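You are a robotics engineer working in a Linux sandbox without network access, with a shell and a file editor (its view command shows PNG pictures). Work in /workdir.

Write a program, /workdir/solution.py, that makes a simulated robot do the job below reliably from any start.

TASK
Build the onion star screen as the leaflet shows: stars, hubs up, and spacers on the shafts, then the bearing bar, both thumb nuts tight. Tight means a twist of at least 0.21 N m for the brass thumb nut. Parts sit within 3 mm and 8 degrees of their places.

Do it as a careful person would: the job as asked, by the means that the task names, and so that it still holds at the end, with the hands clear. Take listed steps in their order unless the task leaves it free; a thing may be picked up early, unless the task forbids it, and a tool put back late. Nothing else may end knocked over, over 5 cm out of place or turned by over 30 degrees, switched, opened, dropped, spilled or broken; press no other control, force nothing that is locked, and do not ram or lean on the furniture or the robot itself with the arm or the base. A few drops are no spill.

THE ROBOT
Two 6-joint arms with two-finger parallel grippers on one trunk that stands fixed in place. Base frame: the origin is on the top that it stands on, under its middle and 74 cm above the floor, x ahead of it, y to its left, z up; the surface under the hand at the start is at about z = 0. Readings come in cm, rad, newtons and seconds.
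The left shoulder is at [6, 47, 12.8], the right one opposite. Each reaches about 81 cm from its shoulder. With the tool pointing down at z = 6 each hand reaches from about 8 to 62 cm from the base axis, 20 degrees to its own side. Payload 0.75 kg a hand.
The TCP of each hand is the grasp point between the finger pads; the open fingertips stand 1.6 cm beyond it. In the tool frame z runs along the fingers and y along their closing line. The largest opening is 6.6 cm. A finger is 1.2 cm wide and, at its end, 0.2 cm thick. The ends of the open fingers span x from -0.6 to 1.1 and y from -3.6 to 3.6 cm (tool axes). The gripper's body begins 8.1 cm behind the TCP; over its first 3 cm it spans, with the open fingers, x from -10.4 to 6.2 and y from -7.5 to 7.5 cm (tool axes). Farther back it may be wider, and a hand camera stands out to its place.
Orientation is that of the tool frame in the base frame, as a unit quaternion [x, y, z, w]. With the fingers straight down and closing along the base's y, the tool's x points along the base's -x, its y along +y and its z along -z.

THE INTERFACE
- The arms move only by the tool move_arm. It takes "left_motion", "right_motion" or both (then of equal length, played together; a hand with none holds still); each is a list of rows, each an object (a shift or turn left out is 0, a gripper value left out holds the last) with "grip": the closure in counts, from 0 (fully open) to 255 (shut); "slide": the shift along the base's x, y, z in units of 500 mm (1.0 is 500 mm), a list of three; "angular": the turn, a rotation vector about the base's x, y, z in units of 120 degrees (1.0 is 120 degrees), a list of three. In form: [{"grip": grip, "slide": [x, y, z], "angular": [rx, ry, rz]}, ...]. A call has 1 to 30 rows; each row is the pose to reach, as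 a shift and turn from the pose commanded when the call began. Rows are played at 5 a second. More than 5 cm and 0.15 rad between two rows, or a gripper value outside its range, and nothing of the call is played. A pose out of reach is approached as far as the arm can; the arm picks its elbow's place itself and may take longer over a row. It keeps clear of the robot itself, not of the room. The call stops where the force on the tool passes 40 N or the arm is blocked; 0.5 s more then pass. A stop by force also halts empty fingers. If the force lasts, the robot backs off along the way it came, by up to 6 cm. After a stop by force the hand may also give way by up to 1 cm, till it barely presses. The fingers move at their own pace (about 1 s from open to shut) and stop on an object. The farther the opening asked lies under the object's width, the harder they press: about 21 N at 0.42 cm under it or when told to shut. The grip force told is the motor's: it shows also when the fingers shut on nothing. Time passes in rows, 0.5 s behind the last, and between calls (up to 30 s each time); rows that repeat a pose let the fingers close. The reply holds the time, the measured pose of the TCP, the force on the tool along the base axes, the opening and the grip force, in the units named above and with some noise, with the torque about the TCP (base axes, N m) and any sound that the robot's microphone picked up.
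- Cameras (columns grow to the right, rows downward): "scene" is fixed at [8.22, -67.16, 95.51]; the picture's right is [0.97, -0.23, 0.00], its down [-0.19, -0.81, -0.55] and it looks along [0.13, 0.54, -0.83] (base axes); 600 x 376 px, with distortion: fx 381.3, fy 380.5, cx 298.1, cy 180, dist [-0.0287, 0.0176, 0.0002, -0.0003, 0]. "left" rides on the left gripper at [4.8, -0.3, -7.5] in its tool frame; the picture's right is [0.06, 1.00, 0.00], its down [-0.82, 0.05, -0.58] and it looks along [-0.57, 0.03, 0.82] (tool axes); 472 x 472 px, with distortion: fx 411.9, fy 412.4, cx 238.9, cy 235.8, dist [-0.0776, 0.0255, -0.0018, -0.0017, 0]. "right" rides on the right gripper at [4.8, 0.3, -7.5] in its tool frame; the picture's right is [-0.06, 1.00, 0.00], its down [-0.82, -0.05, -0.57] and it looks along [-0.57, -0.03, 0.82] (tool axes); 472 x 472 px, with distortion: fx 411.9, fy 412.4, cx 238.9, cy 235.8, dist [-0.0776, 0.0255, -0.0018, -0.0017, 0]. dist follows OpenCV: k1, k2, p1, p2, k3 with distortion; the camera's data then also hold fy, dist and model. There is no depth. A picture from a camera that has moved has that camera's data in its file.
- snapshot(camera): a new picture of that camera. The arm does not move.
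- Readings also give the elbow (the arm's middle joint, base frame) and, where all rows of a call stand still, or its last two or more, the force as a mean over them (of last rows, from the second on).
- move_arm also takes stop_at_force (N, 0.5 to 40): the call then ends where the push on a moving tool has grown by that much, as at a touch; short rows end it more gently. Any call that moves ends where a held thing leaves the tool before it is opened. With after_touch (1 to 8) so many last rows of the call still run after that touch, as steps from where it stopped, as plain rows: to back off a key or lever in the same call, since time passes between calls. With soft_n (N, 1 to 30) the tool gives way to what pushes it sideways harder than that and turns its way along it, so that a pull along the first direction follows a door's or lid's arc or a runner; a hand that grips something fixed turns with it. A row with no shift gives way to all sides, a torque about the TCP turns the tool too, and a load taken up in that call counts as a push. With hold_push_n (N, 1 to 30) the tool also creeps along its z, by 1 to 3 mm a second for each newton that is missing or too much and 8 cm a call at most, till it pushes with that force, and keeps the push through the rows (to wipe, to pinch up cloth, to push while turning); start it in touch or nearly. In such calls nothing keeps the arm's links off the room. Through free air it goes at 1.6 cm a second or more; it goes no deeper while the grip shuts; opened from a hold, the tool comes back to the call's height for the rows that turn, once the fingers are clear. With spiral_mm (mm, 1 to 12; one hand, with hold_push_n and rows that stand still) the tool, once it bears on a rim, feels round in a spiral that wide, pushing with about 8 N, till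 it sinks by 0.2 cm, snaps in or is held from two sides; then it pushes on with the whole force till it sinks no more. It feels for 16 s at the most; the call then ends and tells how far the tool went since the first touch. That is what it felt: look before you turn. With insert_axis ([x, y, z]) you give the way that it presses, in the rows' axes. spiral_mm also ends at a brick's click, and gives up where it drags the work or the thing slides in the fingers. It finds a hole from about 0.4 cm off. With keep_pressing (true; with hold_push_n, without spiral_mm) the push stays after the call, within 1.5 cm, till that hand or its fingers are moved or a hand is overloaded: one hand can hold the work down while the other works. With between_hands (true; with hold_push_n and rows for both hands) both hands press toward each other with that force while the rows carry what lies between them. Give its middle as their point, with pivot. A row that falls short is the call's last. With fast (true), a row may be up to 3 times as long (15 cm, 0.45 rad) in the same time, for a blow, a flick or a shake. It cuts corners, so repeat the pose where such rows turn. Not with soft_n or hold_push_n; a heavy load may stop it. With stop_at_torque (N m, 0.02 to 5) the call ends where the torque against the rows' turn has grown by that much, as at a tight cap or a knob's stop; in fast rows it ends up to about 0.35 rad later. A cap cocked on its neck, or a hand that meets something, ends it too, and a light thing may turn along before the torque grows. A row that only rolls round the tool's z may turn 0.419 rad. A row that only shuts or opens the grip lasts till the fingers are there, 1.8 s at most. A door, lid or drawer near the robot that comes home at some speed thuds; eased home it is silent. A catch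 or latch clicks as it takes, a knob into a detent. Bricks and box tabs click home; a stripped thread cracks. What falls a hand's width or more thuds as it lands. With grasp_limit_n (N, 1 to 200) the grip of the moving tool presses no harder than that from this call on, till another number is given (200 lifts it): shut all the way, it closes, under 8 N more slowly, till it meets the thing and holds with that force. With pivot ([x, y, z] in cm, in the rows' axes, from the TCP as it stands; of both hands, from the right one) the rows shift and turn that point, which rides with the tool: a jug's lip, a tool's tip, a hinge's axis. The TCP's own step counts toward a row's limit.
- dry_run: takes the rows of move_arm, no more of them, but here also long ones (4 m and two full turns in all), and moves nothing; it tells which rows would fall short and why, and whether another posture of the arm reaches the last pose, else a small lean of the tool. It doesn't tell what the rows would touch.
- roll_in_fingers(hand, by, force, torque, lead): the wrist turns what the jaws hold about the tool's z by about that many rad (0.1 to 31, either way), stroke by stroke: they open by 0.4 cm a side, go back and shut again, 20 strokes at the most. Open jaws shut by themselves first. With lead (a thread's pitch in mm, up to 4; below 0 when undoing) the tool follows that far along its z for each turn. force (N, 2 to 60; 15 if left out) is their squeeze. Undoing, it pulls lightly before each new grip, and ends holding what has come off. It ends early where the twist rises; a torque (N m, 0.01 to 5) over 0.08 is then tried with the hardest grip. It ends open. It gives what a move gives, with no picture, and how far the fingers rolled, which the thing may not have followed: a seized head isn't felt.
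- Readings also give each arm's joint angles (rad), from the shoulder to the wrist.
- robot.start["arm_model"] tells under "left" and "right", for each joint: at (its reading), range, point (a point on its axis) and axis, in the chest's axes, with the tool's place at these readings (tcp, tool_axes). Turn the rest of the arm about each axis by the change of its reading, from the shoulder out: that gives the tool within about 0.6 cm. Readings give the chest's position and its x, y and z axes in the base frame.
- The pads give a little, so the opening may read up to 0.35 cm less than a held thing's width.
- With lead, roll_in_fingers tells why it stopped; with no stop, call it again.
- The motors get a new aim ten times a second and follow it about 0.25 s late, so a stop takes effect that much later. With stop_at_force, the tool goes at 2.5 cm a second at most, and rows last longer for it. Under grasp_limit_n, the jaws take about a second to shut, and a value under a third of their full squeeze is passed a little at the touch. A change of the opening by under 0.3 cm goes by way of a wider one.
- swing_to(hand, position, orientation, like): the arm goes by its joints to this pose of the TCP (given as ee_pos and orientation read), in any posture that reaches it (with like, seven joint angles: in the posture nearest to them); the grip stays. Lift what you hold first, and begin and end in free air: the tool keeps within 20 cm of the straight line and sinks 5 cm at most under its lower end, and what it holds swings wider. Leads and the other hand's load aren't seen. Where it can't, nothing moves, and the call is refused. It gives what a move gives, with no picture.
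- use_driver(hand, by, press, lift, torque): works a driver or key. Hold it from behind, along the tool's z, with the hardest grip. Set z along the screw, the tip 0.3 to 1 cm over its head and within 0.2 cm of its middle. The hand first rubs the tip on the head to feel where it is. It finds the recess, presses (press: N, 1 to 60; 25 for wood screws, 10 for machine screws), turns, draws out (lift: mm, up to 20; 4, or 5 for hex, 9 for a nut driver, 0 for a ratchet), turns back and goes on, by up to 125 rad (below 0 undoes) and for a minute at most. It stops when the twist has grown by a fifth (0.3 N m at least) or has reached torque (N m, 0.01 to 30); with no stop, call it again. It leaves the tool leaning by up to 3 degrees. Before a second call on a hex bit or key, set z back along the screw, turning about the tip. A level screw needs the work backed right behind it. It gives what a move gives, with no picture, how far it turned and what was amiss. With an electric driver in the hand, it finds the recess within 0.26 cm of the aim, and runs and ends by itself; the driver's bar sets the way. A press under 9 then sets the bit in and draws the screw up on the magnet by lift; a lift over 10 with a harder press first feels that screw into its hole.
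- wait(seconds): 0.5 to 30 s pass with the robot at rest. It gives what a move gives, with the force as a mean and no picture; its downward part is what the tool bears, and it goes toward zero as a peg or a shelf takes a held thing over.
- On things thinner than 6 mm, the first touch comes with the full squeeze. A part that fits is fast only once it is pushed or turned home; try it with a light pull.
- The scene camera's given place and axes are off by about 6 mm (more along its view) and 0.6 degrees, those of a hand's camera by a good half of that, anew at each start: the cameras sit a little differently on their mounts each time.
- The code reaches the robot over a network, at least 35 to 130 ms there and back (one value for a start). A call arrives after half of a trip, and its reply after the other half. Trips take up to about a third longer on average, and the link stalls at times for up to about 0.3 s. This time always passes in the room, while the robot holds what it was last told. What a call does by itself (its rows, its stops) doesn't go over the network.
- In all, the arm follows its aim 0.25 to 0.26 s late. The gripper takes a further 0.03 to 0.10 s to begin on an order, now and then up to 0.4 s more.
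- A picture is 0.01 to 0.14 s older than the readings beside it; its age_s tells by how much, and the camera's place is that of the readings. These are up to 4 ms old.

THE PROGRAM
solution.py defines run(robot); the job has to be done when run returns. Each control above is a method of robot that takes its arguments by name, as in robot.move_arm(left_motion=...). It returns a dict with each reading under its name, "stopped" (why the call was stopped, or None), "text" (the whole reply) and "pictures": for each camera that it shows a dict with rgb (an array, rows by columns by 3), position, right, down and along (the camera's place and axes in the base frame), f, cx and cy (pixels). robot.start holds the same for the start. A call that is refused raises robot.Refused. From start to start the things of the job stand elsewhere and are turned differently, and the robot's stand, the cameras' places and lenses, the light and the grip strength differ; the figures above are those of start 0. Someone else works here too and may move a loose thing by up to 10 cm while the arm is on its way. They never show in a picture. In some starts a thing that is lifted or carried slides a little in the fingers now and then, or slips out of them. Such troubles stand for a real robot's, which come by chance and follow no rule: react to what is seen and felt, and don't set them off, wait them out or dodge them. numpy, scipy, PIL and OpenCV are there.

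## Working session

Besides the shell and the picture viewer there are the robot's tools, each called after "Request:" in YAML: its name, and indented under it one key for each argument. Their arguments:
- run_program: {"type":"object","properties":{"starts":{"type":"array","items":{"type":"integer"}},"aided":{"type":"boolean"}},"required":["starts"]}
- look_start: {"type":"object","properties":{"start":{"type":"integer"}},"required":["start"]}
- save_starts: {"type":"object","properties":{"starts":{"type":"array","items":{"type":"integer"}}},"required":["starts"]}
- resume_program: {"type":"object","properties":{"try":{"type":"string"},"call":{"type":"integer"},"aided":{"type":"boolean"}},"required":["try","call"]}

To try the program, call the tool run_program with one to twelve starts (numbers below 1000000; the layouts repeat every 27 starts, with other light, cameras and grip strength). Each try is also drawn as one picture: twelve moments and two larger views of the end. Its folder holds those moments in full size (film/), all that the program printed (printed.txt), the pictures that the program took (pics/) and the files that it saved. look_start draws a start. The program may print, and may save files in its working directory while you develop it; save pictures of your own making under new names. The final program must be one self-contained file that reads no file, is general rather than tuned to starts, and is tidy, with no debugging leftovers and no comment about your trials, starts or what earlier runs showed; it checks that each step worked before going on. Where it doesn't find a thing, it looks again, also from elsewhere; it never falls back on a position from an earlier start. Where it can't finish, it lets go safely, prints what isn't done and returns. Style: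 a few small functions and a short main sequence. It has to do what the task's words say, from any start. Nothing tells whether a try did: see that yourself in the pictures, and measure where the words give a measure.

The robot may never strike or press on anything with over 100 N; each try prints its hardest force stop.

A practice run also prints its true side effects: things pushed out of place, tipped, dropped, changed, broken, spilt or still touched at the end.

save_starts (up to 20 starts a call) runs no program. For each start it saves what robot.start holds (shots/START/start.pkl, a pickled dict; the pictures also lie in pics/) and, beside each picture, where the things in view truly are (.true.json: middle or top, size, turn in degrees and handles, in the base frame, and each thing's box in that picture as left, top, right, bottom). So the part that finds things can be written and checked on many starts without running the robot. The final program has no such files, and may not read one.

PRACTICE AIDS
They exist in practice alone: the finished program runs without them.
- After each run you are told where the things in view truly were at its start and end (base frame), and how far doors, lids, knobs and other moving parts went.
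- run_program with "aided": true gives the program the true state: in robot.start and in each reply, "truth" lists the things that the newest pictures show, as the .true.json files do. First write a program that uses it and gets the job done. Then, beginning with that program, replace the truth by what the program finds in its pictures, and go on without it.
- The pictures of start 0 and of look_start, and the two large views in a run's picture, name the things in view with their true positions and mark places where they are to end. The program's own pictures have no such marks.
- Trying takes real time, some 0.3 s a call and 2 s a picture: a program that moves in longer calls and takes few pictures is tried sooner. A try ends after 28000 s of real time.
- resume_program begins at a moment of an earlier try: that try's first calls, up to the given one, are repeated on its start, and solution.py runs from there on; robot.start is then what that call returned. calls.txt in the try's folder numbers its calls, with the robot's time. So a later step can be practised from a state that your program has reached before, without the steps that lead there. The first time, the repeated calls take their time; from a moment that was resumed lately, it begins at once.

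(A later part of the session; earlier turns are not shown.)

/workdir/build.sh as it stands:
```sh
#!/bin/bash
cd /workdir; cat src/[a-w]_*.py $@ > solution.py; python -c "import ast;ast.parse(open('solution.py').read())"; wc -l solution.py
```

```bash
cd /workdir && cat src/h_plan.py src/i_look.py src/j_carry.py
```

```text
# ---------------------------------------------------------------- choosing how to take a part

FINGERTIPS = shift(0.27, 0, 1.6)
HOVER = 2.5
ROOM_TO_GRASP, ROOM_TO_RELEASE = 1.2, 0.8
ARM_MIDDLE, ARM_WIDTH = shift(2.66, -0.81, 0.55) @ turn_z(200 * DEG), 0.8
RELEASE_LEANS = {SPACER: (0, 180, 15, 165, 30, 150), NUT: (0, 15, 30, 45, 55, 90, 180)}


@dataclass
class Seat:
    """Where a part is to go, and how far above that it must be held to get there."""
    kind: Kind
    pose: np.ndarray
    entry: float
    on_frame: bool = True


@dataclass
class Plan:
    cost: float
    arm: Arm
    part: Part
    hold: np.ndarray
    width: float
    seat: Seat

    @property
    def grasp(self):
        return self.part.pose @ self.hold


def hold_of(heading, tilt, height):
    """The tool's pose in the part's frame."""
    return shift(z=height + 0.6 * abs(np.sin(tilt))) @ pointing(heading, tilt) @ inv(FINGERTIPS)


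def strain(arm, pose, rise):
    """A cost for working between a pose and one above it; infinite if the arm can't."""
    if arm.leeway(pose) < 0.08 or arm.leeway(raised(pose, rise)) < 0.08:
        return np.inf
    q = inverse(arm.shoulder, raised(pose, rise))
    failures = sum(norm(to_twist(inv(pose) @ other) * [1, 1, 0.5, 10, 10, 10]) < 5 for other in arm.shunned)
    return 1.5 * q[3] ** 2 + 0.3 * q[5] ** 2 + 6 * max(0, 0.9 - q[2]) + 3 * failures


def crowding(relief, body, pose):
    return sum(cost for margin, cost in zip(MARGINS, (0.5, 2.0, np.inf)) if relief.overlap(body, pose, margin) > 0)


def placing(arm, relief, seat, hold):
    """The cheapest of the alike turns of a part on its seat: the cost and the part's pose."""
    body, options = hand_body(seat.kind.width + ROOM_TO_RELEASE), []
    for turn in np.arange(0, 2 * np.pi - 0.01, seat.kind.period):
        pose = shift(*seat.pose[:3, 3]) @ turn_z(turn) @ shift(*-seat.pose[:3, 3]) @ seat.pose
        cost = strain(arm, pose @ hold, seat.entry + 1.6)
        if cost < np.inf and seat.on_frame and seat.kind.height == HUB_HEIGHT:
            fall = max(0.0, relief.overlap(body, pose @ hold, MARGINS[-1]) + 0.5)
            cost += 0.5 * fall if pose[2, 3] + fall < HEX_TOP - 1.2 else np.inf
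        elif cost < np.inf:
            cost += crowding(relief, body, pose @ hold)
        options.append((cost, pose))
    return min(options, key=lambda option: option[0])


def best_of(plans, part, relief):
    """The cheapest of the plans for a part, with the costs of taking and placing it added. None if none can be done."""
    best, limit, resting = None, np.inf, part.resting
    for plan in sorted(plans, key=lambda plan: plan.cost):
        grasp = resting @ plan.hold
        plan.cost += (grasp[2, 1] / 0.2) ** 2 if abs(grasp[2, 1]) < 0.45 and grasp[2, 2] < -0.3 else np.inf
        if plan.cost < limit:
            plan.cost += strain(plan.arm, grasp, HOVER + 2)
        if plan.cost < limit:
            plan.cost += crowding(relief, hand_body(plan.width + ROOM_TO_GRASP), grasp)
        if plan.cost < limit:
            plan.cost += placing(plan.arm, relief, plan.seat, plan.hold)[0]
        if plan.cost < limit:
            best, limit = plan, plan.cost
    return best


def plan_transfer(arms, relief, part, seat):
    """The best way to take an upright part and put it on a seat, or None."""
    kind, plans = part.kind, []
    headings = (-90, 90) if kind is BAR else range(0, 360, 10)
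    tilts = (0,) if kind is NUT and seat.on_frame else (15, 20, 25, 8, 32, 0, 40, -10, 50, -20)
    for height, tilt, heading in itertools.product(kind.grip_heights, tilts, headings):
        cost = ((tilt - tilts[0]) / 15) ** 2 + 2 * (height - kind.grip_heights[0])
        plans += [Plan(cost, arm, part, hold_of(heading * DEG, tilt * DEG, height), kind.width, seat) for arm in arms]
    return best_of(plans, part, relief)


def free_places(bench, part):
    """Seats on the table with room all round for a part, roomy and near ones first."""
    taken = bench.relief(part).widened[MARGINS[-1]] > 0
    room = ndimage.distance_transform_edt(~taken)[::10, ::10] * CELL - part.kind.bulk[:, 0].max()
    cost, places = 0.08 * norm(MAP[::10, ::10] - part.middle, axis=-1) - np.minimum(room, 7), []
    for cell in sorted(zip(*np.nonzero(room > 1.2)), key=lambda cell: cost[cell]):
        x, y, _ = MAP[::10, ::10][cell]
        if 10 < x < 48 and abs(y) < 36 and all(norm(other[:2, 3] - (x, y)) > 6 for other in places):
            places.append(shift(x, y))
    if part.kind is BAR:
        places = [] if bench.bar_rest is None else [bench.bar_rest]
    return [Seat(part.kind, place, 1.5, False) for place in places]


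def plan_by_way_of_table(bench, part, seat):
    """A plan that puts the part down at a place from which one of the arms can fit it well, or None."""
    relief, plans = bench.relief(part), []
    for place in free_places(bench, part):
        first = plan_transfer(bench.arms, relief, part, place)
        second = first and plan_transfer(bench.arms, relief, Part(part.kind, place.pose), seat)
        if second:
            first.cost += 2 * second.cost
            plans.append(first)
            if second.cost < 3.5:
                break
    return min(plans, key=lambda plan: plan.cost, default=None)


def pinches(kind):
    """Where a fallen part can be pinched (closing along y), its width there, and the leans that it may be let go at,
    each with a cost. From a small lean it topples upright; the dearest ones only get it out into the open."""
    leans = [((min(lean, 180 - lean) if kind is SPACER else lean) ** 1.5 / 100, lean)
             for lean in RELEASE_LEANS.get(kind, (0, 15, 30, 45, 55, 65, 180))]
    if kind in STARS:
        return [(turn_z(k * kind.period) @ ARM_MIDDLE, ARM_WIDTH, leans) for k in range(6)]
    across = [shift(z=1.05) @ turn_z(heading * DEG) for heading in range(0, 360, 10) if kind in ROUND]
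    endwise = [shift(*kind.middle) @ turn_z(heading * DEG) @ turn_x(90 * DEG) for heading in (0, 120, 240) if kind in ROUND]
    return [(site, kind.width, leans) for site in across] + [(site, kind.height, [(10, 60), (10, 140)]) for site in endwise]


def plan_righting(bench, arms, part):
    """The best way to take a part that lies on its side or upside down and turn it upright, or None."""
    places, plans = free_places(bench, part)[:5], []
    for site, width, leans in pinches(part.kind):
        for cost, lean in leans if abs((part.pose @ site)[2, 1]) < 0.45 else ():
            tipped = turn_y(lean * DEG) @ inv(site)
            tipped = raised(tipped, 0.2 - apply(tipped, part.kind.bulk)[:, 2].min())
            seats = [replace(place, pose=place.pose @ tipped) for place in places]
            for tilt, wrist in itertools.product(range(max(20, lean - 60), min(180, lean + 85) + 1, 5), (0, np.pi)):
                depth = 0.5 if part.kind in STARS else 0.5 * np.sin(tilt * DEG) ** 6
                hold = site @ pointing(0, tilt * DEG) @ shift(z=depth) @ turn_z(wrist) @ inv(FINGERTIPS)
                slant = (1 + (part.pose @ hold)[2, 2]) ** 2 + (1 + (tipped @ hold)[2, 2]) ** 2
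                plans += [Plan(cost + 2 * slant, arm, part, hold, width, seat) for arm in arms for seat in seats]
    return best_of(plans, part, bench.relief(part))


def viewpoints(arm, relief, target, distance, heading):
    """Tool poses from which the camera sees the target, the best first."""
    options = []
    for pitch, turn in itertools.product((25, 10, 40, -10, 52, 62), (0, -25, 25, -50, 50, -90, 90)):
        bearing = heading + turn * DEG
        eye = target + apply(turn_z(bearing) @ turn_y(-pitch * DEG), distance * UP)
        pose = aiming(eye, target, bearing)
        cost = strain(arm, pose, 0) + abs(pitch - 25) / 20 + abs(turn) / 60
        if cost < np.inf and relief.overlap(hand_body(WIDE_OPEN), pose, MARGINS[1]) < -1:
            hidden = relief.overlap(np.linspace(target, eye, 30)[3:], np.eye(4), MARGINS[1]) > 0
            options.append((cost + 4 * hidden, pose))
    return [pose for _, pose in sorted(options, key=lambda option: option[0])]


# ---------------------------------------------------------------- looking around

SURVEY = [((20, 14, 36), (14, 8), 80), ((20, 28, 36), (15, 26), 60), ((29, 30, 38), (33, 28), 40),
          ((36, 18, 34), (48, 8), 40), ((38, 25, 34), (56, 21), 15), ((44, 42, 34), (54, 43), 0), ((28, 45, 38), (30, 46), 0)]


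def parking(arm):
    return shift(28, 42 * arm.sign, 24) @ pointing(0)


def round_of(arm):
    """The poses from which an arm looks at the frame, then at its half of the table."""
    mirror = np.array([1, arm.sign, 1])
    looks = [(eye[:3], (31, 2, 3), eye[3]) for eye in CALIBRATION_EYES] + [(eye, (*at, 0), turn) for eye, at, turn in SURVEY]
    return [aiming(mirror * eye, mirror * target, -arm.sign * turn * DEG) for eye, target, turn in looks]


def survey(arms, offset):
    """Calibrate both arms on the frame and find everything on the table. None if the frame isn't found."""
    for arm in arms:
        arm.move(parking(arm), opening=WIDE_OPEN)
    shots, overviews = [], []
    for arm in arms:
        for number, pose in enumerate(round_of(arm)):
            arm.rebase()
            arm.move(offset @ pose)
            (shots if number < len(CALIBRATION_EYES) else overviews).append((arm, arm.look()))
        arm.move(parking(arm))
    frame = calibrate(arms, shots)
    for arm in arms:
        arm.rebase()
    if frame is None:
        return None
    views = [arm.view(view.picture, view.reading, view.width) for arm, view in overviews + shots]
    bench = Bench(arms, frame, find_leaflet([view for view in views[:len(overviews)] if 33 < view.camera[0, 3] < 41]))
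    for view, kind in itertools.product([view for view in views if view.camera[2, 2] < -0.75], KIT):
        bench.search(view, kind)
    for bar in bench.known(BAR):
        bench.bar_rest = bar.pose
    dbg('leaflet', brief(bench.leaflet), 'found', [sum(p.kind is k for p in bench.loose) for k in KIT], 'fallen', sum(p.fallen for p in bench.loose))  # DEBUG
    return bench


def travel(bench, arm, goals, body=None):
    """Go to the first of the goals that can be got to. Without a body, the hand goes open and empty."""
    relief, opening, bench.busy = bench.relief(), WIDE_OPEN if body is None else None, arm
    way = next(filter(None, (relief.route(arm, goal, hand_body(opening) if opening else body) for goal in goals)), None)
    if way is None:
        raise Trouble("there is no free way for the arm")
    if not arm.move(*way, opening=opening):
        raise Trouble("the arm was stopped on its way")
    arm.rebase()


def park(bench, but=None):
    for arm in bench.arms:
        if arm is not but and norm((arm.pose() - parking(arm))[:3, 3]) > 5:
            travel(bench, arm, [parking(arm)])


def look_at(bench, arm, target, distance, heading):
    relief = bench.relief()
    park(bench, but=arm)
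    travel(bench, arm, (pose for farther in (0, 6, 12)
                        for pose in viewpoints(arm, relief, target, distance + farther, heading)[:5]))
    return arm.look()


def inspect(bench, arm, part, heading):
    """Look at a loose part and its neighbours from close by. Gives the part as it is now."""
    view = look_at(bench, arm, part.middle + part.kind.middle, 24 if part.kind is BAR else 17, heading)
    bench.loose.remove(part)
    for kind in KIT:
        bench.search(view, kind)
    if part.kind in bench.missing():
        bench.search_fallen(view, part.kind, [part.pose] + guesses_at(view, part.kind, part.middle))
    for other in sorted(bench.loose, key=part.distance):
        if other.kind is part.kind and other.distance(part) < 2.0 and other.upright == part.upright:
            SHOW(part.kind, other.pose)  # DEBUG
            dbg('inspect', brief(other.pose), 'moved', other.middle - part.middle, FAL[-1][0] if other.fallen and FAL else other.support)  # DEBUG
            return other
    arm.parted_at = part.pose
    raise Trouble(f"the {part.kind.name} isn't as it was")


def look_for_missing(bench, arm, goals):
    """Search one view for the missing parts. What seems to be a fallen one is checked from close by."""
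    park(bench, but=arm)
    travel(bench, arm, goals)
    view = arm.look()
    for kind in bench.missing():
        bench.search(view, kind)
    dbg('seek', arm.side, 'missing', [k.name for k in bench.missing()])  # DEBUG
    for kind in bench.missing():
        places = bench.suspects(view, kind)[:12 if kind is BAR else 4]
        part = next(filter(None, (bench.search_fallen(view, kind, guesses_at(view, kind, place)) for place in places)), None)
        if part:
            SHOW(kind, part.pose); dbg('suspect', part.middle, lean_of(part.pose) / DEG, FAL[-1][0])  # DEBUG
            nearest = min(bench.arms, key=lambda other: norm(other.shoulder - part.middle) - 12 * (other is arm))
            inspect(bench, nearest, part, yaw_of(nearest.pose()))


def seek(bench):
    """Look for missing parts: first round where the hand last held one, then all over the table."""
    arm = bench.busy
    last = arm.pose() if arm.parted_at is None else arm.parted_at
    looks = [(arm, viewpoints(arm, bench.relief(), last[:3, 3] * [1, 1, 0], 32, yaw_of(last) + turn * DEG)[:5]) for turn in (0, 80, -80)]
    looks += [(other, [pose]) for other in sorted(bench.arms, key=lambda other: other is not arm) for pose in round_of(other)]
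    for other, goals in looks:
        if bench.missing():
            with suppress(Trouble):
                look_for_missing(bench, other, goals)


# ---------------------------------------------------------------- taking and carrying a part

def approach(bench, plan):
    """Bring the open fingers over a plan's part. Gives the plan as it stands after looking closely."""
    arm, kind = plan.arm, plan.part.kind
    part = inspect(bench, arm, plan.part, yaw_of(plan.grasp))
    plan = plan_transfer([arm], bench.relief(part), part, plan.seat) if part.upright else plan_righting(bench, [arm], part)
    if plan is None:
        raise Trouble(f"the {kind.name} can't be taken as planned")
    dbg('plan', arm.side, plan.cost, 'heading', yaw_of(plan.grasp) / DEG, 'tilt', 180 - lean_of(plan.grasp) / DEG, 'to lean', lean_of(plan.seat.pose) / DEG)  # DEBUG
    arm.grip(plan.width + ROOM_TO_GRASP)
    travel(bench, arm, [raised(plan.grasp, HOVER + 0.6)], hand_body(plan.width + ROOM_TO_GRASP))
    arm.settle(raised(plan.grasp, HOVER - 0.6), 0.2)
    fit = fit_part(arm.look(), kind, part.pose, [0.3] * 3 + [0.05 if part.fallen else 0.004] * 2 + [0.05])
    moved = apply(fit.pose, kind.middle) - part.middle
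    SHOW(kind, fit.pose)  # DEBUG
    dbg('pre', brief(inv(part.pose) @ fit.pose), fit.support)  # DEBUG
    if fit.support > 0.6 and norm(moved[:2]) < 0.6:
        part.pose = shift(*moved) @ part.pose
    elif not part.fallen:
        raise Trouble(f"the {kind.name} has moved")
    return plan


def pick(bench, plan):
    """Take a plan's part. Gives the tool's pose in the part's frame as the fingers shut."""
    arm, name = plan.arm, plan.part.kind.name
    if not arm.move(raised(plan.grasp, 1.2), plan.grasp, stride=0.7):
        arm.move(raised(plan.grasp, HOVER))
        raise Trouble(f"the fingers don't get down to the {name}")
    dbg('down', (arm.pose() - plan.grasp)[:3, 3], arm.force)  # DEBUG
    arm.grip(0)
    hold = inv(plan.part.pose) @ arm.pose()
    bench.loose.remove(plan.part)
    arm.move(raised(plan.grasp, HOVER + 0.5), stride=1.0)
    if not arm.holding:
        raise Trouble(f"the {name} isn't in the fingers")
    return hold


def measure_hold(arm, kind, hold):
    """How the part really sits in the fingers."""
    view = arm.look()
    tool = arm.pose(view.reading)
    fit = fit_part(view, kind, tool @ inv(hold), [0.3] * 3 + [0.05, 0.05, 0.1])
    SHOW(kind, fit.pose)  # DEBUG
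    dbg('hold', brief(turn_z(-yaw_of(hold)) @ hold @ inv(tool) @ fit.pose @ turn_z(yaw_of(hold))), 'sup', fit.support, 'w', arm.width, arm.reply[arm.side + '_grasp_force'])  # DEBUG
    if not arm.holding:
        raise Trouble(f"the {kind.name} isn't in the fingers")
    if fit.support < 0.55:
        raise Trouble(f"the {kind.name} sits askew in the fingers")
    return inv(fit.pose) @ tool


def load_of(kind, hold):
    """Points on the hand and on the part in it, in the tool frame."""
    return np.vstack([hand_body(kind.width), apply(inv(hold), kind.bulk)])


def bring(bench, arm, seat, hold):
    """Carry the part to just above its seat. Gives the part's pose on the seat, and the hold as it is then."""
    holes = [(0, y, 0) for y in (POSTS if seat.kind is BAR else (-1, 1))]
    for attempt in range(4):
        cost, pose = placing(arm, bench.relief(), seat, hold)
        if cost == np.inf:
            raise Trouble(f"the {seat.kind.name} sits askew in the fingers")
        travel(bench, arm, [raised(pose @ hold, seat.entry + 1.4)], load_of(seat.kind, hold))
        hold = measure_hold(arm, seat.kind, hold)
        arm.settle(raised(pose @ hold, seat.entry + 0.4), 0.1 if seat.kind in (BAR, NUT) else 0.15, apply(inv(hold), holes))
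        before, hold = hold, measure_hold(arm, seat.kind, hold)
        if abs(apply(before @ inv(hold), holes) - holes).max() < 0.08:
            break
    return pose, hold


def let_go(arm, width, rise):
    arm.grip(width + ROOM_TO_RELEASE)
    arm.move(raised(arm.aim(), rise), stride=2.0)


def set_down(bench, plan, pose):
    """Put the held part down at a pose, and look how it has come to rest."""
    arm, release = plan.arm, pose @ plan.hold
    travel(bench, arm, [raised(release, HOVER)], load_of(plan.part.kind, plan.hold))
    arm.settle(raised(release, 1.3), 0.25)
    arm.move(release, stride=0.4, stop_at_force=8)
    if plan.part.fallen: arm.look(); SHOW(plan.part.kind, pose); dbg('release', (arm.pose() - release)[:3, 3], arm.width)  # DEBUG
    let_go(arm, plan.width, HOVER + 0.5)
    seek(bench)
```

```bash
cd /workdir && cat src/k_fit.py src/l_main.py src/w_debug.py src/x_slip.py; cat dev.py; cat resume.py; cat sv.py
```

```text
# ---------------------------------------------------------------- fitting a part

TIGHT = 0.3


def height_of(arm, hold):
    return (arm.pose() @ inv(hold))[2, 3]


def lower(arm, pose, hold, heights, enough, wiggle):
    """Lower the held part from height to height, wiggling it where it catches before it is low enough."""
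    caught = arm.force[2] + 5
    for height in heights:
        level = raised(pose, height - pose[2, 3])
        free = arm.move(level @ hold, stride=0.5, stop_at_force=20)
        dbg('sink', height, brief(inv(level) @ arm.pose() @ inv(hold)), arm.force, caught - 5)  # DEBUG
        if free and arm.force[2] > caught and height_of(arm, hold) > enough:
            free = arm.move(*[level @ nudge @ hold for nudge in wiggle for _ in range(2)], level @ hold)
            dbg('WIGGLED', height, brief(inv(level) @ arm.pose() @ inv(hold)), arm.force); arm.look()  # DEBUG
        if not free or arm.force[2] > caught + 2:
            break
    return height_of(arm, hold) < enough


def put_over(bench, arm, seat, hold, heights, enough, wiggle):
    """Bring the held part over its shaft or studs and down, at least to the height that is enough."""
    for _ in range(3):
        pose, hold = bring(bench, arm, seat, hold)
        if lower(arm, pose, hold, heights, enough, wiggle) or not arm.holding:
            return pose, hold
        arm.move(raised(pose @ hold, seat.entry + 1.5), stride=1.0)
    raise Trouble(f"the {seat.kind.name} doesn't go on")


def circling(radius, turn=0.0):
    return [shift(radius * np.cos(k), radius * np.sin(k)) @ turn_z(turn * np.sin(2.3 * k)) for k in range(13)]


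def check_seat(bench, arm, seat):
    """Whether a part's outline and colour show at its place on the frame."""
    def visible(points, eye):
        numbered = np.c_[apply(on_frame, points[:, :3]), np.arange(len(points))]
        return points[unhidden(numbered, apply(on_frame, eye), UPRIGHTS)[:, 3].astype(int)]

    kind, on_frame = seat.kind, inv(bench.frame) @ seat.pose
    ring = kind.solid[norm(kind.solid[:, :2], axis=1) > 0.95]
    for heading in (20, 60, 140):
        view = look_at(bench, arm, apply(seat.pose, kind.height * UP), 28 - seat.pose[2, 3] / 2, -arm.sign * heading * DEG)
        fit = view.fit(lambda eye: visible(kind.outline(eye), eye), seat.pose, [0.1, 0.1, 0.15, 0.01, 0.01, 0.07], (5, 3, 2))
        pixels = view.project(visible(ring, (inv(fit.pose) @ view.camera)[:3, 3])[None], fit.pose)
        colour = likeness(view.colours(pixels), kind.name).mean()
        SHOW(kind, fit.pose)  # DEBUG
        dbg('seated', brief(inv(seat.pose) @ fit.pose), fit.support, colour)  # DEBUG
        if fit.support * colour > 0.3 and abs((fit.pose - seat.pose)[2, 3]) < 0.45:
            return True
    return False


def slide_on(bench, arm, seat, hold):
    """Lower a star or spacer over its shaft as far as the hand can follow it."""
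    twisting = [turn_z(turn * DEG) for turn in (5, 10, 15, 5, -5, -10, -15)]
    pose, hold = put_over(bench, arm, seat, hold, [SHAFT_TOP - 0.7, HEX_TOP - 0.4, HEX_TOP - 1.1], HEX_TOP - 0.3, twisting)
    fall = max(0.0, bench.relief().overlap(hand_body(seat.kind.width + ROOM_TO_RELEASE), pose @ hold, MARGINS[-1]) + 0.5)
    dbg('fall', fall, 'heading', yaw_of(pose @ hold) / DEG)  # DEBUG
    lowest = pose[2, 3] + fall
    lower(arm, pose, hold, np.linspace(HEX_TOP - 1.1, lowest, int((HEX_TOP - lowest) / 4) + 2)[1:], lowest + 0.5, circling(0.1))
    let_go(arm, seat.kind.width, STUD_TOP + 0.5 - height_of(arm, hold))


def lay_on(bench, arm, seat, hold):
    """Lower the bar over the studs and the shafts' ends."""
    put_over(bench, arm, seat, hold, np.linspace(STUD_TOP - 0.5, POST_TOP - 0.1, 4), SHAFT_TOP - 0.4, circling(0.15, 0.6 * DEG))
    let_go(arm, BAR.width, 3.4)


def roll(arm, angle, step, **options):
    """Turn the hand clockwise about the fingertips."""
    tips = arm.aim() @ FINGERTIPS
    angles = np.linspace(0, angle, int(abs(angle) / step) + 2)[1:]
    return arm.play([inverse(arm.shoulder, tips @ turn_z(turn) @ inv(FINGERTIPS)) for turn in angles], **{"way": SLACK} | options)


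def start_on(bench, arm, seat, hold):
    """Set a nut on its stud and give it a first turn."""
    put_over(bench, arm, seat, hold, [STUD_TOP - 0.3, STUD_TOP - 0.6], STUD_TOP - 0.22, circling(0.15))
    arm.move(raised(arm.aim(), -0.1))
    roll(arm, 2.5 - arm.goal[5], 0.14, way=arm.way, stop_at_torque=0.15)
    dbg('start', height_of(arm, hold), arm.force)  # DEBUG
    let_go(arm, NUT.width, HOVER)


def sight_nut(arm, seat, heights):
    """The pose of the nut on a stud, looked for at some heights above its seat, or None."""
    view = arm.look()
    fits = [fit_part(view, NUT, raised(seat.pose, height), [0.15, 0.15, 0.3, 0.02, 0.02, 0.3]) for height in heights]
    fit = max(fits, key=lambda fit: fit.support)
    SHOW(NUT, fit.pose)  # DEBUG
    dbg('nut', brief(inv(seat.pose) @ fit.pose), fit.support)  # DEBUG
    return fit.pose if fit.support > 0.55 and norm((fit.pose - seat.pose)[:2, 3]) < 0.5 else None


def stroke(arm, seat, height, wrist, angle, torque):
    """Grip the nut anew, with the wrist rolled back, and turn it by up to the angle.
    Gives how high the nut stood above its seat, and whether the twist rose to the torque."""
    arm.grip(NUT.width + 1.6, way=SLACK)
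    roll(arm, wrist - arm.goal[5], 0.4, fast=True)
    pose = sight_nut(arm, seat, [height])
    if pose is None:
        raise Trouble("the thumb nut doesn't show on its stud")
    arm.settle(shift(*pose[:3, 3]) @ hold_of(yaw_of(arm.aim()), 0, 0.35), 0.15)
    arm.grip(0, way=SLACK)
    free = roll(arm, angle, 0.14 if angle > 1 else 0.06, stop_at_torque=torque)
    return pose[2, 3] - seat.pose[2, 3], not free and arm.holding and "torque" in (arm.reply["stopped"] or "")


def tighten(arm, seat, height):
    """Run a nut down its stud, then turn it until it has withstood the full torque twice running."""
    for _ in range(16):
        height, resists = stroke(arm, seat, height, -2.0, 4.0, 0.15)
        if resists and height < 0.25 or height < -0.1:
            break
    firm = 0
    for count in range(16):
        height, resists = stroke(arm, seat, height, arm.goal[5] - 0.05 if firm else 0.3 * (count % 3) - 0.5, 0.35, TIGHT)
        firm = firm + 1 if resists else 0
        if firm == 2 and height < 0.25:
            return
    raise Trouble("the thumb nut doesn't get tight")


def screw_down(bench, arm, seat):
    """Tighten the nut on a stud. False if there is none."""
    hold = hold_of(0, 0, 0.35)
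    park(bench, but=arm)
    travel(bench, arm, [raised(placing(arm, bench.relief(), seat, hold)[1] @ hold, HOVER + 0.3)])
    pose = sight_nut(arm, seat, (0.0, 0.7, 1.2))
    if pose is not None:
        try:
            tighten(arm, seat, pose[2, 3] - seat.pose[2, 3])
        finally:
            let_go(arm, NUT.width, HOVER + 0.3)
    return pose is not None


# ---------------------------------------------------------------- the job

def seats_of(frame):
    """The leaflet's steps: five layers of stars and spacers, the bar, the nuts."""
    seats = []
    for layer in range(5):
        z = COLLAR_TOP + layer * HUB_HEIGHT
        row = ((SPACER, 0), (SPACER, 2), (GREEN_STAR, 1)) if layer % 2 else ((SPACER, 1), (ORANGE_STAR, 0), (ORANGE_STAR, 2))
        seats += [Seat(kind, frame @ shift(0, SHAFTS[shaft], z), SHAFT_TOP - z) for kind, shaft in row]
    seats.append(Seat(BAR, raised(frame, POST_TOP), STUD_TOP - POST_TOP))
    return seats + [Seat(NUT, frame @ shift(0, y, POST_TOP + BAR_HEIGHT), STUD_TOP - POST_TOP - BAR_HEIGHT) for y in POSTS]


def plans_for(bench, seat):
    """Plans that lead toward filling a seat, the best first, with None for those that can't be made.
    Fallen parts go first, then spacers close to the frame; each side's parts go to that side."""
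    def rank(part):
        x, y, _ = apply(inv(bench.frame), part.middle)
        side = np.sign(round((inv(bench.frame) @ seat.pose)[1, 3]))
        return part.kind is not SPACER or np.hypot(x, max(0, abs(y) - 7)) > 10, -side * y if side else abs(y)

    for part in bench.loose:
        if not part.upright:
            yield plan_righting(bench, bench.arms, part)
        elif part.fallen:
            for place in [seat] * (part.kind is seat.kind) + free_places(bench, part)[:5]:
                yield plan_transfer(bench.arms, bench.relief(part), part, place)
    parts, awkward = sorted((part for part in bench.loose if part.kind is seat.kind and part.upright), key=rank), []
    for plan in filter(None, (plan_transfer(bench.arms, bench.relief(part), part, seat) for part in parts)):
        yield plan if plan.cost < 8 else None
        awkward.append(plan)
    yield from (plan_by_way_of_table(bench, part, seat) for part in parts)
    yield from awkward


def carry_out(bench, plan):
    """Take a plan's part to its seat. If that fails with the part still in the hand, it is put back."""
    plan = approach(bench, plan)
    arm, seat, kind = plan.arm, plan.seat, plan.seat.kind
    try:
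        hold = pick(bench, plan)
        if seat.on_frame:
            {BAR: lay_on, NUT: start_on}.get(kind, slide_on)(bench, arm, seat, measure_hold(arm, kind, hold))
        else:
            set_down(bench, plan, placing(arm, bench.relief(), seat, plan.hold)[1])
    except Trouble:
        if arm.holding:
            arm.shunned.append(arm.pose())
            set_down(bench, plan, raised(plan.part.pose, 0.2))
        raise


def fill(bench, seat):
    """Get a part onto the seat, going on from whatever is seen after any trouble. False if that doesn't succeed."""
    plan, patience, confirm = None, 16, screw_down if seat.kind is NUT else check_seat
    while patience > 0:
        patience -= 1
        try:
            CHECK(bench, seat.kind.name)  # DEBUG
            if seat.kind not in bench.missing():
                plan = next(filter(None, plans_for(bench, seat)), None)
                if plan is None:
                    bench.loose = [part for part in bench.loose if part.kind is not seat.kind]
                    raise Trouble(f"no {seat.kind.name} can be reached")
                print('==', plan.part.kind.name, brief(inv(bench.frame) @ seat.pose)[1:3].round(1), 'from', plan.part.middle.round(1), round(lean_of(plan.part.pose) / DEG), '' if plan.seat.on_frame else 'VIA %s' % plan.seat.pose[:2, 3], 't', max(a.reply['time'] for a in bench.arms))  # DEBUG
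                carry_out(bench, plan)
            elif plan and plan.seat is seat and confirm(bench, plan.arm, seat):
                bench.fitted.append(Part(seat.kind, seat.pose))
                return True
            else:
                seek(bench)
                patience -= 3 * (seat.kind in bench.missing())
        except Trouble as trouble:
            print(f"Trying again: {trouble}.")
            bench.busy.shunned += [bench.busy.pose()] + ([plan.grasp] if plan else [])
    return False


def work(robot):
    if RESUME[0]: return build(RESTORE(robot))  # DEBUG
    arms = [Arm(robot, "left"), Arm(robot, "right")]
    bench = survey(arms, shift()) or survey(arms, shift(-2, 0, 3))
    if bench is None:
        print("Not done: the frame wasn't found, so nothing is built.")
    else:
        build(bench)


def build(bench):
    seats = seats_of(bench.frame)
    seats = seats[len(bench.fitted):]  # DEBUG
    while seats and fill(bench, seats[0]):
        seats.pop(0)
    with suppress(Trouble):
        park(bench)
    if seats:
        print("Not done: still to be fitted are", ", ".join(seat.kind.name for seat in seats))
    else: print('ALL DONE')  # DEBUG
import builtins  # DEBUG
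CALLS, CHECKS, RESUME, TEXT = [0], [], [None], []  # DEBUG
TRUTH = [[]]  # DEBUG
def print(*a):  # DEBUG
    TEXT.append(' '.join(map(str, a)))  # DEBUG
class Counting:  # DEBUG
    def __init__(s, r): s.r, s.start, s.Refused = r, r.start, r.Refused  # DEBUG
    def __getattr__(s, n):  # DEBUG
        def g(**k):  # DEBUG
            reply = getattr(s.r, n)(**k); CALLS[0] += 1; TRUTH[0] = reply.get('truth', []); return reply  # DEBUG
        return g  # DEBUG
def SHOW(kind, pose):  # DEBUG
    if LOG: LOG[-1].setdefault('show', []).append((kind.name, pose))  # DEBUG
def CHECK(bench, name, **extra):  # DEBUG
    pack = lambda parts: [dict(vars(p), kind=p.kind.name) for p in parts]  # DEBUG
    CHECKS.append(pickle.loads(pickle.dumps(dict(name=name, call=CALLS[0], extra=extra, arms=[{k: v for k, v in vars(a).items() if k not in ('robot', 'reply')} for a in bench.arms], bench={k: pack(v) if k in ('loose', 'fitted') else v for k, v in vars(bench).items() if k not in ('arms', 'fixed', 'busy')}))))  # DEBUG
    print('CHECK', len(CHECKS) - 1, name, 'call', CALLS[0])  # DEBUG
def RESTORE(robot, c=None):  # DEBUG
    c, arms = c or RESUME[0], []  # DEBUG
    for state in c['arms']: a = Arm.__new__(Arm); vars(a).update(dict(shunned=[], parted_at=None, asked=state['reading'][:3, :3]) | state, robot=robot, reply=robot.start); arms.append(a)  # DEBUG
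    bench, kinds = Bench(arms, c['bench']['frame'], c['bench']['leaflet']), {k.name: k for k in KIT}  # DEBUG
    vars(bench).update({k: [Part(**dict(p, kind=kinds[p['kind']])) for p in v] if k in ('loose', 'fitted') else v for k, v in c['bench'].items()})  # DEBUG
    if vars(bench).get('rests'): bench.bar_rest = vars(bench).pop('rests')[0] @ shift(0, 8.5, 1.4)  # DEBUG
    CALLS[0] = c['call']  # DEBUG
    if 'left_ee_pos' in robot.start: [a.note(robot.start) for a in arms]  # DEBUG
    return bench  # DEBUG
def run(robot):  # DEBUG
    import traceback  # DEBUG
    try:  # DEBUG
        work(Counting(robot))  # DEBUG
    except Exception:  # DEBUG
        print(traceback.format_exc())  # DEBUG
    for l in LOG: l['picture'] = {k: v for k, v in l['picture'].items() if k != 'rgb'} | {'png': cv2.imencode('.png', l['picture']['rgb'])[1]}  # DEBUG
    pickle.dump((robot.start, LOG, CHECKS, MOVES), open('log.pkl', 'wb'))  # DEBUG
    open('log.txt', 'w').write('\n'.join(TEXT))  # DEBUG
    builtins.print('\n'.join([t[-300:] for t in TEXT if t.startswith(('Try', 'Trace', 'ALL', 'KEY', 'Not'))])[-900:])  # DEBUG
RNG=[None];DROPPED=set();RATE=0.45
_bring=bring
def bring(bench,arm,seat,hold):
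    RNG[0]=rng=RNG[0] or np.random.default_rng(int(abs(bench.frame[0,3])*1e4)+len(bench.fitted))
    if id(seat) not in DROPPED and rng.uniform()<RATE and not (RESUME[0] and len(bench.fitted)==len(RESUME[0]['bench']['fitted'])):
        DROPPED.add(id(seat))
        pose=placing(arm,bench.relief(),seat,hold)[1];goal=raised(pose@hold,seat.entry+1.4)
        way=bench.relief().route(arm,goal,load_of(seat.kind,hold))
        if way:
            path=arm.line(way,2.6);path+=path[-1:]*3;k=int(rng.uniform(.3,.92)*(len(path)-3));n=[0];orig=arm.robot
            class Dropper:
                Refused=orig.Refused
                def move_arm(s,**kw):
                    for r in kw[arm.side+'_motion']:
                        n[0]+=1
                        if n[0]>k: r['grip']=60
                    return orig.move_arm(**kw)
            arm.robot=Dropper();arm.play(path[:k+4]);arm.robot=orig;arm.rebase();arm.holding=False
            print('DROP',seat.kind.name,(forward(arm.shoulder,path[k])@inv(hold))[:3,3].round(1));raise Trouble('drop')
    return _bring(bench,arm,seat,hold)
import pickle,sys,glob,json,time,os
for _f in sorted(glob.glob('/workdir/src/[a-w]_*.py')): exec(compile(open(_f).read(),_f,'exec'))
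del print
np.set_printoptions(precision=3,suppress=True,linewidth=180)
SH={'left':np.array([6,47,12.8]),'right':np.array([6,-47,12.8])}
MOUNT0={'left':from_twist([4.766,-0.3368,-7.4207,-0.4899,-0.4615,1.4601]),'right':from_twist([4.767,0.3308,-7.6369,-0.4693,-0.4979,1.5748])}
OFF={'left':np.array([.023,-.004,-.001,-.048,.023,-.055]),'right':np.array([-.025,-.007,.012,.068,-.007,-.057])}
DM={'left':[.082,.008,.196,.003,-.005,-.004],'right':[-.198,-.44,.28,-.002,0,.001]}
def camT(c):
    M=shift(*c['position']);M[:3,:3]=Rotation.from_matrix(np.c_[c['right'],c['down'],c['along']]).as_matrix();return M
def truecam(c,s): return forward(SH[s],inverse(SH[s],camT(c)@inv(MOUNT0[s]))+OFF[s])@MOUNT0[s]@from_twist(DM[s])
def grid(ims,cols):
    ims=list(ims)
    while len(ims)%cols: ims.append(np.zeros_like(ims[0]))
    return np.vstack([np.hstack(ims[i:i+cols]) for i in range(0,len(ims),cols)])
def overlay(v,items,sc=1,crop=None,text='',gain=1):
    im=cv2.resize((v.picture['rgb']*float(gain)).clip(0,255).astype(np.uint8),None,fx=sc,fy=sc,interpolation=cv2.INTER_CUBIC if sc>=1 else cv2.INTER_AREA)
    cs,_=cv2.findContours(cv2.resize(v.open,None,fx=sc,fy=sc),cv2.RETR_LIST,cv2.CHAIN_APPROX_SIMPLE);cv2.drawContours(im,cs,-1,(0,0,255),1)
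    for k,(shape,pose) in enumerate(items):
        for u in v.project(shape((inv(pose)@v.camera)[:3,3])[:,:3],pose):
            if (abs(u)<2000).all(): cv2.circle(im,tuple(np.round(((u+.5)*sc-.5)*8).astype(int)),5,[(255,0,255),(0,255,255),(255,255,0)][k%3],-1,cv2.LINE_AA,3)
    if crop:
        u=(v.project(np.array([0,0,1.]),items[0][1])-crop/2).clip(0,472-crop).astype(int)*sc;u=u.astype(int);n=int(crop*sc);im=im[u[1]:u[1]+n,u[0]:u[0]+n]
    im=im[::-1,::-1,::-1].copy();cv2.putText(im,text,(3,14),0,.45,(0,255,255),1);return im
class RB: pass
def load(d):
    RB.start,L=pickle.load(open(d+'/log.pkl','rb'))[:2];A={s:Arm(RB,s) for s in SH};F,C=pickle.load(open(d+'/cal.pkl','rb'))
    for s,a in A.items(): a.errors,a.white=C[s]
    V=[]
    for l in L: v=A[l['side']].view(l['picture'],l['reading'],l['width']);v.l=l;V.append(v)
    return F,A,V
def truth(k):
    th={}
    for f in glob.glob(f'/workdir/shots/{k%27}/pics/*.true.json'):
        for t in json.load(open(f))['things']: th[tuple(t['centre'])]=t
    return list(th.values())
KINDS={k.name:k for k in KIT}
def views(d):
    if not os.path.isdir(d): d='/workdir/runs/%03d_start%s'%(int(d.split('_')[0]),d.split('_')[1])
    L=pickle.load(open(d+'/log.pkl','rb'))[1];RB.start=pickle.load(open('/workdir/shots/0/start.pkl','rb'));A={s:Arm(RB,s) for s in SH}
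    class VV:
        log=L;arms=A
        def __len__(s): return len(L)
        def __getitem__(s,i):
            l=L[i];a=A[l['side']];a.errors,a.white=[(m['errors'],m['white']) for m in L if m['side']==l['side']][-1];a.given_mount=l['given'];p=dict(l['picture'])
            if 'rgb' not in p: p['rgb']=cv2.imdecode(p['png'],1)
            v=a.view(p,l['reading'],l['width']);v.l=l;v.arm=a;v.tool=a.pose(v.reading);return v
    return VV()
def state(d,i):
    d='/workdir/runs/%03d_start%s'%(int(d.split('_')[0]),d.split('_')[1])
    class R: start={}
    return RESTORE(R,pickle.load(open(d+'/log.pkl','rb'))[2][i])
# resume.py run_start check [extra files]: builds solution.py that starts from a checkpoint
import pickle,sys,os,base64,zlib,glob
r,s=sys.argv[1].split('_');d=glob.glob('/workdir/runs/%03d_start%s'%(int(r),s))[0]
C=pickle.load(open(d+'/checks.pkl','rb')) if os.path.exists(d+'/checks.pkl') else pickle.load(open(d+'/log.pkl','rb'))[2]
c=C[int(sys.argv[2])]
open('/tmp/res.py','w').write('import base64,zlib\nRESUME[0]=pickle.loads(zlib.decompress(base64.b64decode(%r)))\n'%base64.b64encode(zlib.compress(pickle.dumps(c))))
os.system('./build.sh /tmp/res.py '+' '.join(sys.argv[3:]));print(os.path.basename(d),'call',c['call'],c['name'])
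# sv.py cols scale run_start n n n-m [run_start n ...]   (n as printed in [n])
from dev import *
ims=[]
for a in sys.argv[3:]:
    if '_' in a: V=views(a);name=a;continue
    r=list(map(int,a.split('-')))
    for n in range(r[0],min(r[-1],len(V))+1):
        v=V[n-1];ims.append(overlay(v,[(KINDS[k].shape,p) for k,p in v.l.get('show',[])],float(sys.argv[2]),text='%s %d %s %s'%(name,n,v.l['side'],v.l['tag'])))
cv2.imwrite('view/a.png',grid(ims,int(sys.argv[1])))
```

```bash
cd /workdir && ./build.sh && for s in 19 20 21; do echo "--- $s"; grep -nE "^STOP" runs/029_start$s/log.txt | grep -v torque | cut -c1-220; grep -nE "^Trying" runs/029_start$s/log.txt | grep -v "drop\." | cut -c1-200; done; echo; grep -E "nut|STOP" runs/029_start23/log.txt | grep -v KEY | tail -60 | cut -c1-160
```

```text
1554 solution.py
--- 19
144:STOP left row 4 (left hand): the force on the tool passed its limit at 45 N (the readings are from after the stop) 557.6 [32.11  9.81  2.23] [ 0.3 -1.2 -0.1]
146:STOP left row 3 (left hand): the force on the tool passed its limit at 45 N (the readings are from after the stop) 558.8 [32.11  9.85  2.32] [ 1.8 -2.2  1.1]
148:STOP left row 3 (left hand): the force on the tool passed its limit at 49 N (the readings are from after the stop) 559.8 [31.73  9.88  2.48] [-4.   6.8 10.1]
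736:STOP left row 1 (left hand): the held thing left the tool 1664.9 [23.55 -7.75  3.62] [-0.5  3.   1.3]
740:STOP left row 5 (left hand): the force on the tool changed by as much as was asked 1668.2 [23.1  -7.66  3.25] [-0.8 -3.7  0.2]
813:STOP right row 3 (right hand): the held thing left the tool 1832.5 [ 25.89 -12.93   3.55] [ 0.7  1.4 -0.1]
149:Trying again: the arm was stopped on its way.
512:Trying again: no spacer can be reached.
754:Trying again: there is no free way for the arm.
797:Trying again: there is no free way for the arm.
815:Trying again: the orange star isn't in the fingers.
--- 20
250:STOP left row 5 (left hand): the force on the tool changed by as much as was asked 777.9 [25.07 31.37  2.95] [-2.1  0.6 -0.3]
348:STOP right row 8 (right hand): the held thing left the tool 1054.5 [39.07 -5.66 11.98] [4.4 5.7 0.1]
184:Trying again: the orange star has moved.
187:Trying again: the orange star isn't as it was.
237:Trying again: there is no free way for the arm.
349:Trying again: the arm was stopped on its way.
478:Trying again: no bearing bar can be reached.
482:Trying again: no bearing bar can be reached.
486:Trying again: no bearing bar can be reached.
490:Trying again: no bearing bar can be reached.
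494:Trying again: no bearing bar can be reached.
498:Trying again: no bearing bar can be reached.
502:Trying again: no bearing bar can be reached.
--- 21
106:STOP left row 9 (left hand): the held thing left the tool 374.5 [27.28 17.39 10.91] [ 2.1 -2.   2. ]
107:Trying again: the arm was stopped on its way.

CHECK 42 thumb nut call 554
== thumb nut [-11.8  13.8] from [ 55.2 -20.1   0.9] 0  t 1111.4
DROP thumb nut [36.7 -8.4 15.9]
CHECK 43 thumb nut call 568
  [169] nut [0.06, -0.23, 0.05, -0.1, 0.2, -0.2] 0.11
CHECK 44 thumb nut call 572
== thumb nut [-11.8  13.8] from [ 40.4 -12.9   0.7] 0  t 1158.0
CHECK 45 thumb nut call 592
  [176] nut [-0.03, 0.05, 0.62, -0.1, -0.1, 4.0] 0.98
  [177] nut [-0.09, -0.0, 0.61, -0.3, -0.5, 4.3] 0.96
  [178] nut [-0.07, 0.02, 0.56, -0.2, -0.5, 4.2] 0.95
  [179] nut [-0.09, 0.01, 0.48, -0.3, -0.6, -1.3] 0.97
  [180] nut [-0.08, 0.0, 0.38, -0.4, -0.5, -6.5] 0.97
  [181] nut [-0.09, 0.04, 0.3, -0.3, -0.5, -11.2] 0.95
  [182] nut [-0.1, -0.01, 0.25, -0.4, -0.6, 3.2] 0.95
  [183] nut [-0.09, 0.02, 0.15, -0.3, -0.5, -1.3] 0.96
  [184] nut [-0.1, -0.01, 0.08, -0.4, -0.5, 13.7] 0.96
STOP right row 8 (right hand): the torque grew by the amount asked 1328.4 [32.21 -7.11 15.53] [3.5 4.3 6.4]
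  [185] nut [-0.02, 0.03, 0.06, -0.3, -0.1, 5.8] 0.97
  [186] nut [-0.01, 0.03, 0.05, -0.2, -0.1, 10.2] 0.95
  [187] nut [-0.0, 0.02, 0.04, 0.0, -0.0, -0.8] 0.95
  [188] nut [-0.04, 0.02, 0.05, -0.2, -0.1, 3.8] 0.97
  [189] nut [-0.04, 0.02, 0.04, -0.1, -0.0, 12.3] 0.94
  [190] nut [-0.02, 0.01, 0.03, 0.0, -0.0, 15.2] 0.95
  [191] nut [-0.03, 0.03, 0.03, -0.3, -0.0, -2.1] 0.96
STOP right row 4 (right hand): the held thing left the tool 1391.2 [32.45 -7.13 15.54] [1.5 2.2 1.9]
  [192] nut [-0.02, 0.03, 0.05, -0.1, 0.1, -1.9] 0.94
  [193] nut [-0.03, 0.01, 0.02, -0.1, -0.1, -2.8] 0.94
  [194] nut [-0.01, 0.02, -0.0, -0.2, -0.1, 13.0] 0.96
  [195] nut [-0.0, 0.03, 0.03, -0.2, -0.0, 2.0] 0.96
  [196] nut [-0.02, 0.02, 0.01, 0.0, 0.0, 4.4] 0.95
  [197] nut [-0.03, 0.03, 0.01, -0.3, -0.1, 8.1] 0.95
STOP right row 5 (right hand): the torque grew by the amount asked 1442.4 [32.38 -7.12 15.43] [1.9 2.2 1.5]
  [198] nut [-0.01, 0.0, -0.01, -0.2, -0.2, -12.0] 0.96
STOP right row 5 (right hand): the torque grew by the amount asked 1450.0 [32.37 -7.1  15.37] [1.6 0.8 0.6]
STOP right row 3 (right hand): the held thing left the tool 1452.6 [32.53 -7.09 17.05] [2.1 2.8 3.2]
CHECK 46 thumb nut call 737
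== thumb nut [11.8 13.8] from [51.6 -8.3  0.8] 0 VIA [46.  6.] t 1452.6
STOP right row 5 (right hand): the force on the tool changed by as much as was asked 1481.2 [46.09  5.51  2.93] [-0.8 -1.1 -0.3]
CHECK 47 thumb nut call 753
== thumb nut [11.8 13.8] from [46.2  6.3  0.7] 0  t 1487.2
CHECK 48 thumb nut call 779
  [207] nut [0.02, 0.05, 0.61, -0.1, 0.1, 8.8] 0.93
  [208] nut [0.01, 0.03, 0.63, -0.3, 0.5, -10.9] 0.94
  [209] nut [0.04, 0.04, 0.57, -0.4, 0.3, -0.7] 0.95
  [210] nut [0.0, 0.05, 0.47, -0.2, 0.5, 4.5] 0.93
  [211] nut [0.03, 0.04, 0.39, -0.3, 0.3, -2.2] 0.94
  [212] nut [0.01, 0.04, 0.32, -0.4, 0.3, 13.1] 0.92
  [213] nut [0.02, 0.02, 0.25, -0.3, 0.4, -12.5] 0.93
  [214] nut [0.02, 0.03, 0.19, -0.3, 0.4, 3.4] 0.93
  [215] nut [0.02, 0.02, 0.09, -0.3, 0.4, -1.7] 0.93
  [216] nut [0.01, 0.03, 0.02, -0.3, 0.4, -6.7] 0.93
  [217] nut [-0.0, 0.03, -0.06, -0.3, 0.4, 8.9] 0.94
STOP left row 3 (left hand): the torque grew by the amount asked 1688.8 [32.45 16.47 15.48] [-1.3  2.   0.1]
  [218] nut [0.0, 0.05, -0.08, -0.2, 0.4, 5.6] 0.96
  [219] nut [-0.0, 0.03, -0.09, -0.2, 0.3, 1.6] 0.94
STOP left row 3 (left hand): the torque grew by the amount asked 1704.4 [32.47 16.09 15.48] [ 1.   0.9 -0.6]
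  [220] nut [-0.03, 0.04, -0.08, -0.1, 0.2, -1.9] 0.93
STOP left row 4 (left hand): the torque grew by the amount asked 1711.5 [32.62 15.98 15.54] [-1.3  1.1 -0.6]
```

```bash
cd /workdir && grep -v KEY runs/029_start19/log.txt | sed -n 125,165p | cut -c1-200; echo ....; grep -v KEY runs/029_start21/log.txt | sed -n 96,122p | cut -c1-200; ls runs/029_start23; cat runs/029_start23/*.txt | grep -i -A12 "truly\|nut" | grep -v "^ *\[" | head -0
```

```text
CHECK 13 spacer call 220
  [75] seated [0.02, -0.05, 0.06, 0.0, 0.0, -0.0] 0.23 0.0
  [76] seated [-0.02, -0.11, 0.15, 0.1, -0.1, 0.0] 0.33 0.07000000029802322
  [77] seated [0.0, -0.02, 0.03, 0.0, -0.0, -0.0] 0.14 0.05999999865889549
  [78] seek left missing ['spacer']
  [79] seek left missing ['spacer']
  [80] seek left missing ['spacer']
  [81] seek left missing ['spacer']
  [81] suspect [32.47, 9.18, 1.61] 86.06 0.72
  [82] inspect [32.56, 10.41, 1.07, 77.6, 32.6, 80.3] moved [0.1, 0.15, -0.39] 0.67
CHECK 14 spacer call 237
== spacer [5.9 4. ] from [32.6  9.3  1.2] 82 VIA [11.475 20.   ] t 528.6
  [83] inspect [32.24, 10.27, 0.77, 78.9, 22.0, 90.6] moved [-0.25, -0.13, -0.29] 0.66
  [83] plan left 3.38 heading -84.69 tilt 33.78 to lean 150.0
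  [83] settle 1 [[0.04, -0.01, -0.1]]
  [84] pre [0.05, -0.03, 0.28, -0.5, 4.9, -1.2] 0.26
  [84] down [-0.08, -0.01, -0.08] [0.6, 0.0, 3.0]
STOP left row 4 (left hand): the force on the tool passed its limit at 45 N (the readings are from after the stop) 557.6 [32.11  9.81  2.23] [ 0.3 -1.2 -0.1]
STOP left row 3 (left hand): the force on the tool passed its limit at 45 N (the readings are from after the stop) 558.8 [32.11  9.85  2.32] [ 1.8 -2.2  1.1]
STOP left row 3 (left hand): the force on the tool passed its limit at 49 N (the readings are from after the stop) 559.8 [31.73  9.88  2.48] [-4.   6.8 10.1]
Trying again: the arm was stopped on its way.
CHECK 15 spacer call 248
  [85] seek left missing ['spacer']
  [86] seek left missing ['spacer']
  [86] suspect [46.0, 13.32, 1.85] 43.09 0.78
  [87] inspect [45.35, 13.31, 1.06, -0.1, 62.9, 1.5] moved [0.33, 0.0, -0.29] 0.65
CHECK 16 spacer call 254
== spacer [5.9 4. ] from [23.9 -0.5  0.9] 0  t 583.0
  [88] inspect [23.87, -0.53, -0.12, -0.0, -0.0, 4.3] moved [0.0, -0.03, 0.07] 0.89
  [88] plan right 1.54 heading 64.27 tilt 8.0 to lean 0.0
  [88] settle 1 [[0.0, 0.02, 0.04]]
  [89] pre [0.0, -0.02, 0.02, -0.0, 0.0, -0.4] 0.99
  [89] down [0.0, 0.05, 0.14] [1.3, 2.0, 3.5]
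  [90] hold [0.02, -0.01, -0.02, -0.0, 0.2, 0.3] sup 0.96 w 2.86 24.0
  [91] hold [-0.0, -0.0, -0.0, -0.0, 0.1, -0.2] sup 0.96 w 2.86 24.2
  [91] settle 1 [[0.02, 0.09, 0.02], [0.02, 0.09, 0.01]]
  [92] hold [-0.0, 0.0, 0.0, 0.0, 0.0, 0.1] sup 0.97 w 2.86 23.7
  [92] sink 13.5 [-0.02, -0.01, -0.09, -0.3, 0.1, -0.0] [9.2, 15.0, 3.0] 4.9
  [92] sink 11.87 [-0.02, 0.02, 0.05, 0.2, -0.1, -0.1] [6.8, 11.9, 1.9] 4.9
  [92] sink 11.17 [-0.03, 0.02, 0.04, 0.3, -0.2, -0.0] [3.7, 7.5, 4.0] 4.9
  [92] fall 1.08 heading 60.87
....
CHECK 9 spacer call 183
  [60] seated [0.03, 0.08, -0.17, -0.0, -0.1, -0.1] 0.8 0.9599999785423279
CHECK 10 green star call 185
== green star [-0.  4.] from [23.1 26.3  0.8] 0  t 349.3
  [61] inspect [22.95, 25.9, 0.09, 0.1, 0.0, 42.9] moved [-0.19, -0.36, 0.39] 0.68
  [61] plan left 1.63 heading -87.13 tilt 14.91 to lean 0.0
  [61] settle 1 [[-0.12, 0.13, -0.0]]
  [62] pre [-0.01, 0.01, -0.08, 0.1, -0.0, -0.0] 0.9
  [62] down [-0.08, 0.09, 0.17] [1.3, -0.8, 4.5]
  [63] hold [0.13, -0.04, -0.03, 0.0, -0.2, 4.7] sup 0.85 w 2.79 33.8
STOP left row 9 (left hand): the held thing left the tool 374.5 [27.28 17.39 10.91] [ 2.1 -2.   2. ]
Trying again: the arm was stopped on its way.
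CHECK 11 green star call 197
  [64] seated [-0.01, -0.1, 0.02, 0.1, 0.0, 0.3] 0.05 0.0
  [65] seated [-0.02, -0.0, -0.04, -0.0, 0.0, -0.1] 0.07 0.0
  [66] seated [-0.0, -0.03, 0.05, -0.0, -0.0, -0.7] 0.05 0.0
  [67] seek left missing []
CHECK 12 green star call 205
== green star [-0.  4.] from [27.3 18.4  1. ] 0  t 392.6
  [68] inspect [27.17, 18.37, 0.1, 0.1, 0.1, 34.1] moved [-0.1, 0.02, 0.18] 0.72
  [68] plan left 1.23 heading -45.9 tilt 19.85 to lean 0.0
  [68] settle 1 [[-0.02, -0.03, -0.05]]
  [69] pre [-0.0, -0.0, -0.1, 0.2, -0.0, -0.0] 0.89
  [69] down [0.03, -0.07, -0.02] [0.3, -0.4, 3.6]
  [70] hold [0.05, -0.0, -0.03, -0.1, -0.0, -0.4] sup 0.84 w 2.86 33.1
  [71] hold [-0.01, 0.01, 0.0, 0.1, 0.0, 0.1] sup 0.84 w 2.86 33.5
  [71] settle 2 [[-0.11, 0.01, -0.21], [-0.1, 0.01, -0.22]]
calls.txt
film
film.png
log.pkl
log.txt
pics
printed.txt
solution.py
```

```bash
cd /workdir && export OMP_NUM_THREADS=1 && python sv.py 3 1 29_19 82-87
```

```text
(no output)
```

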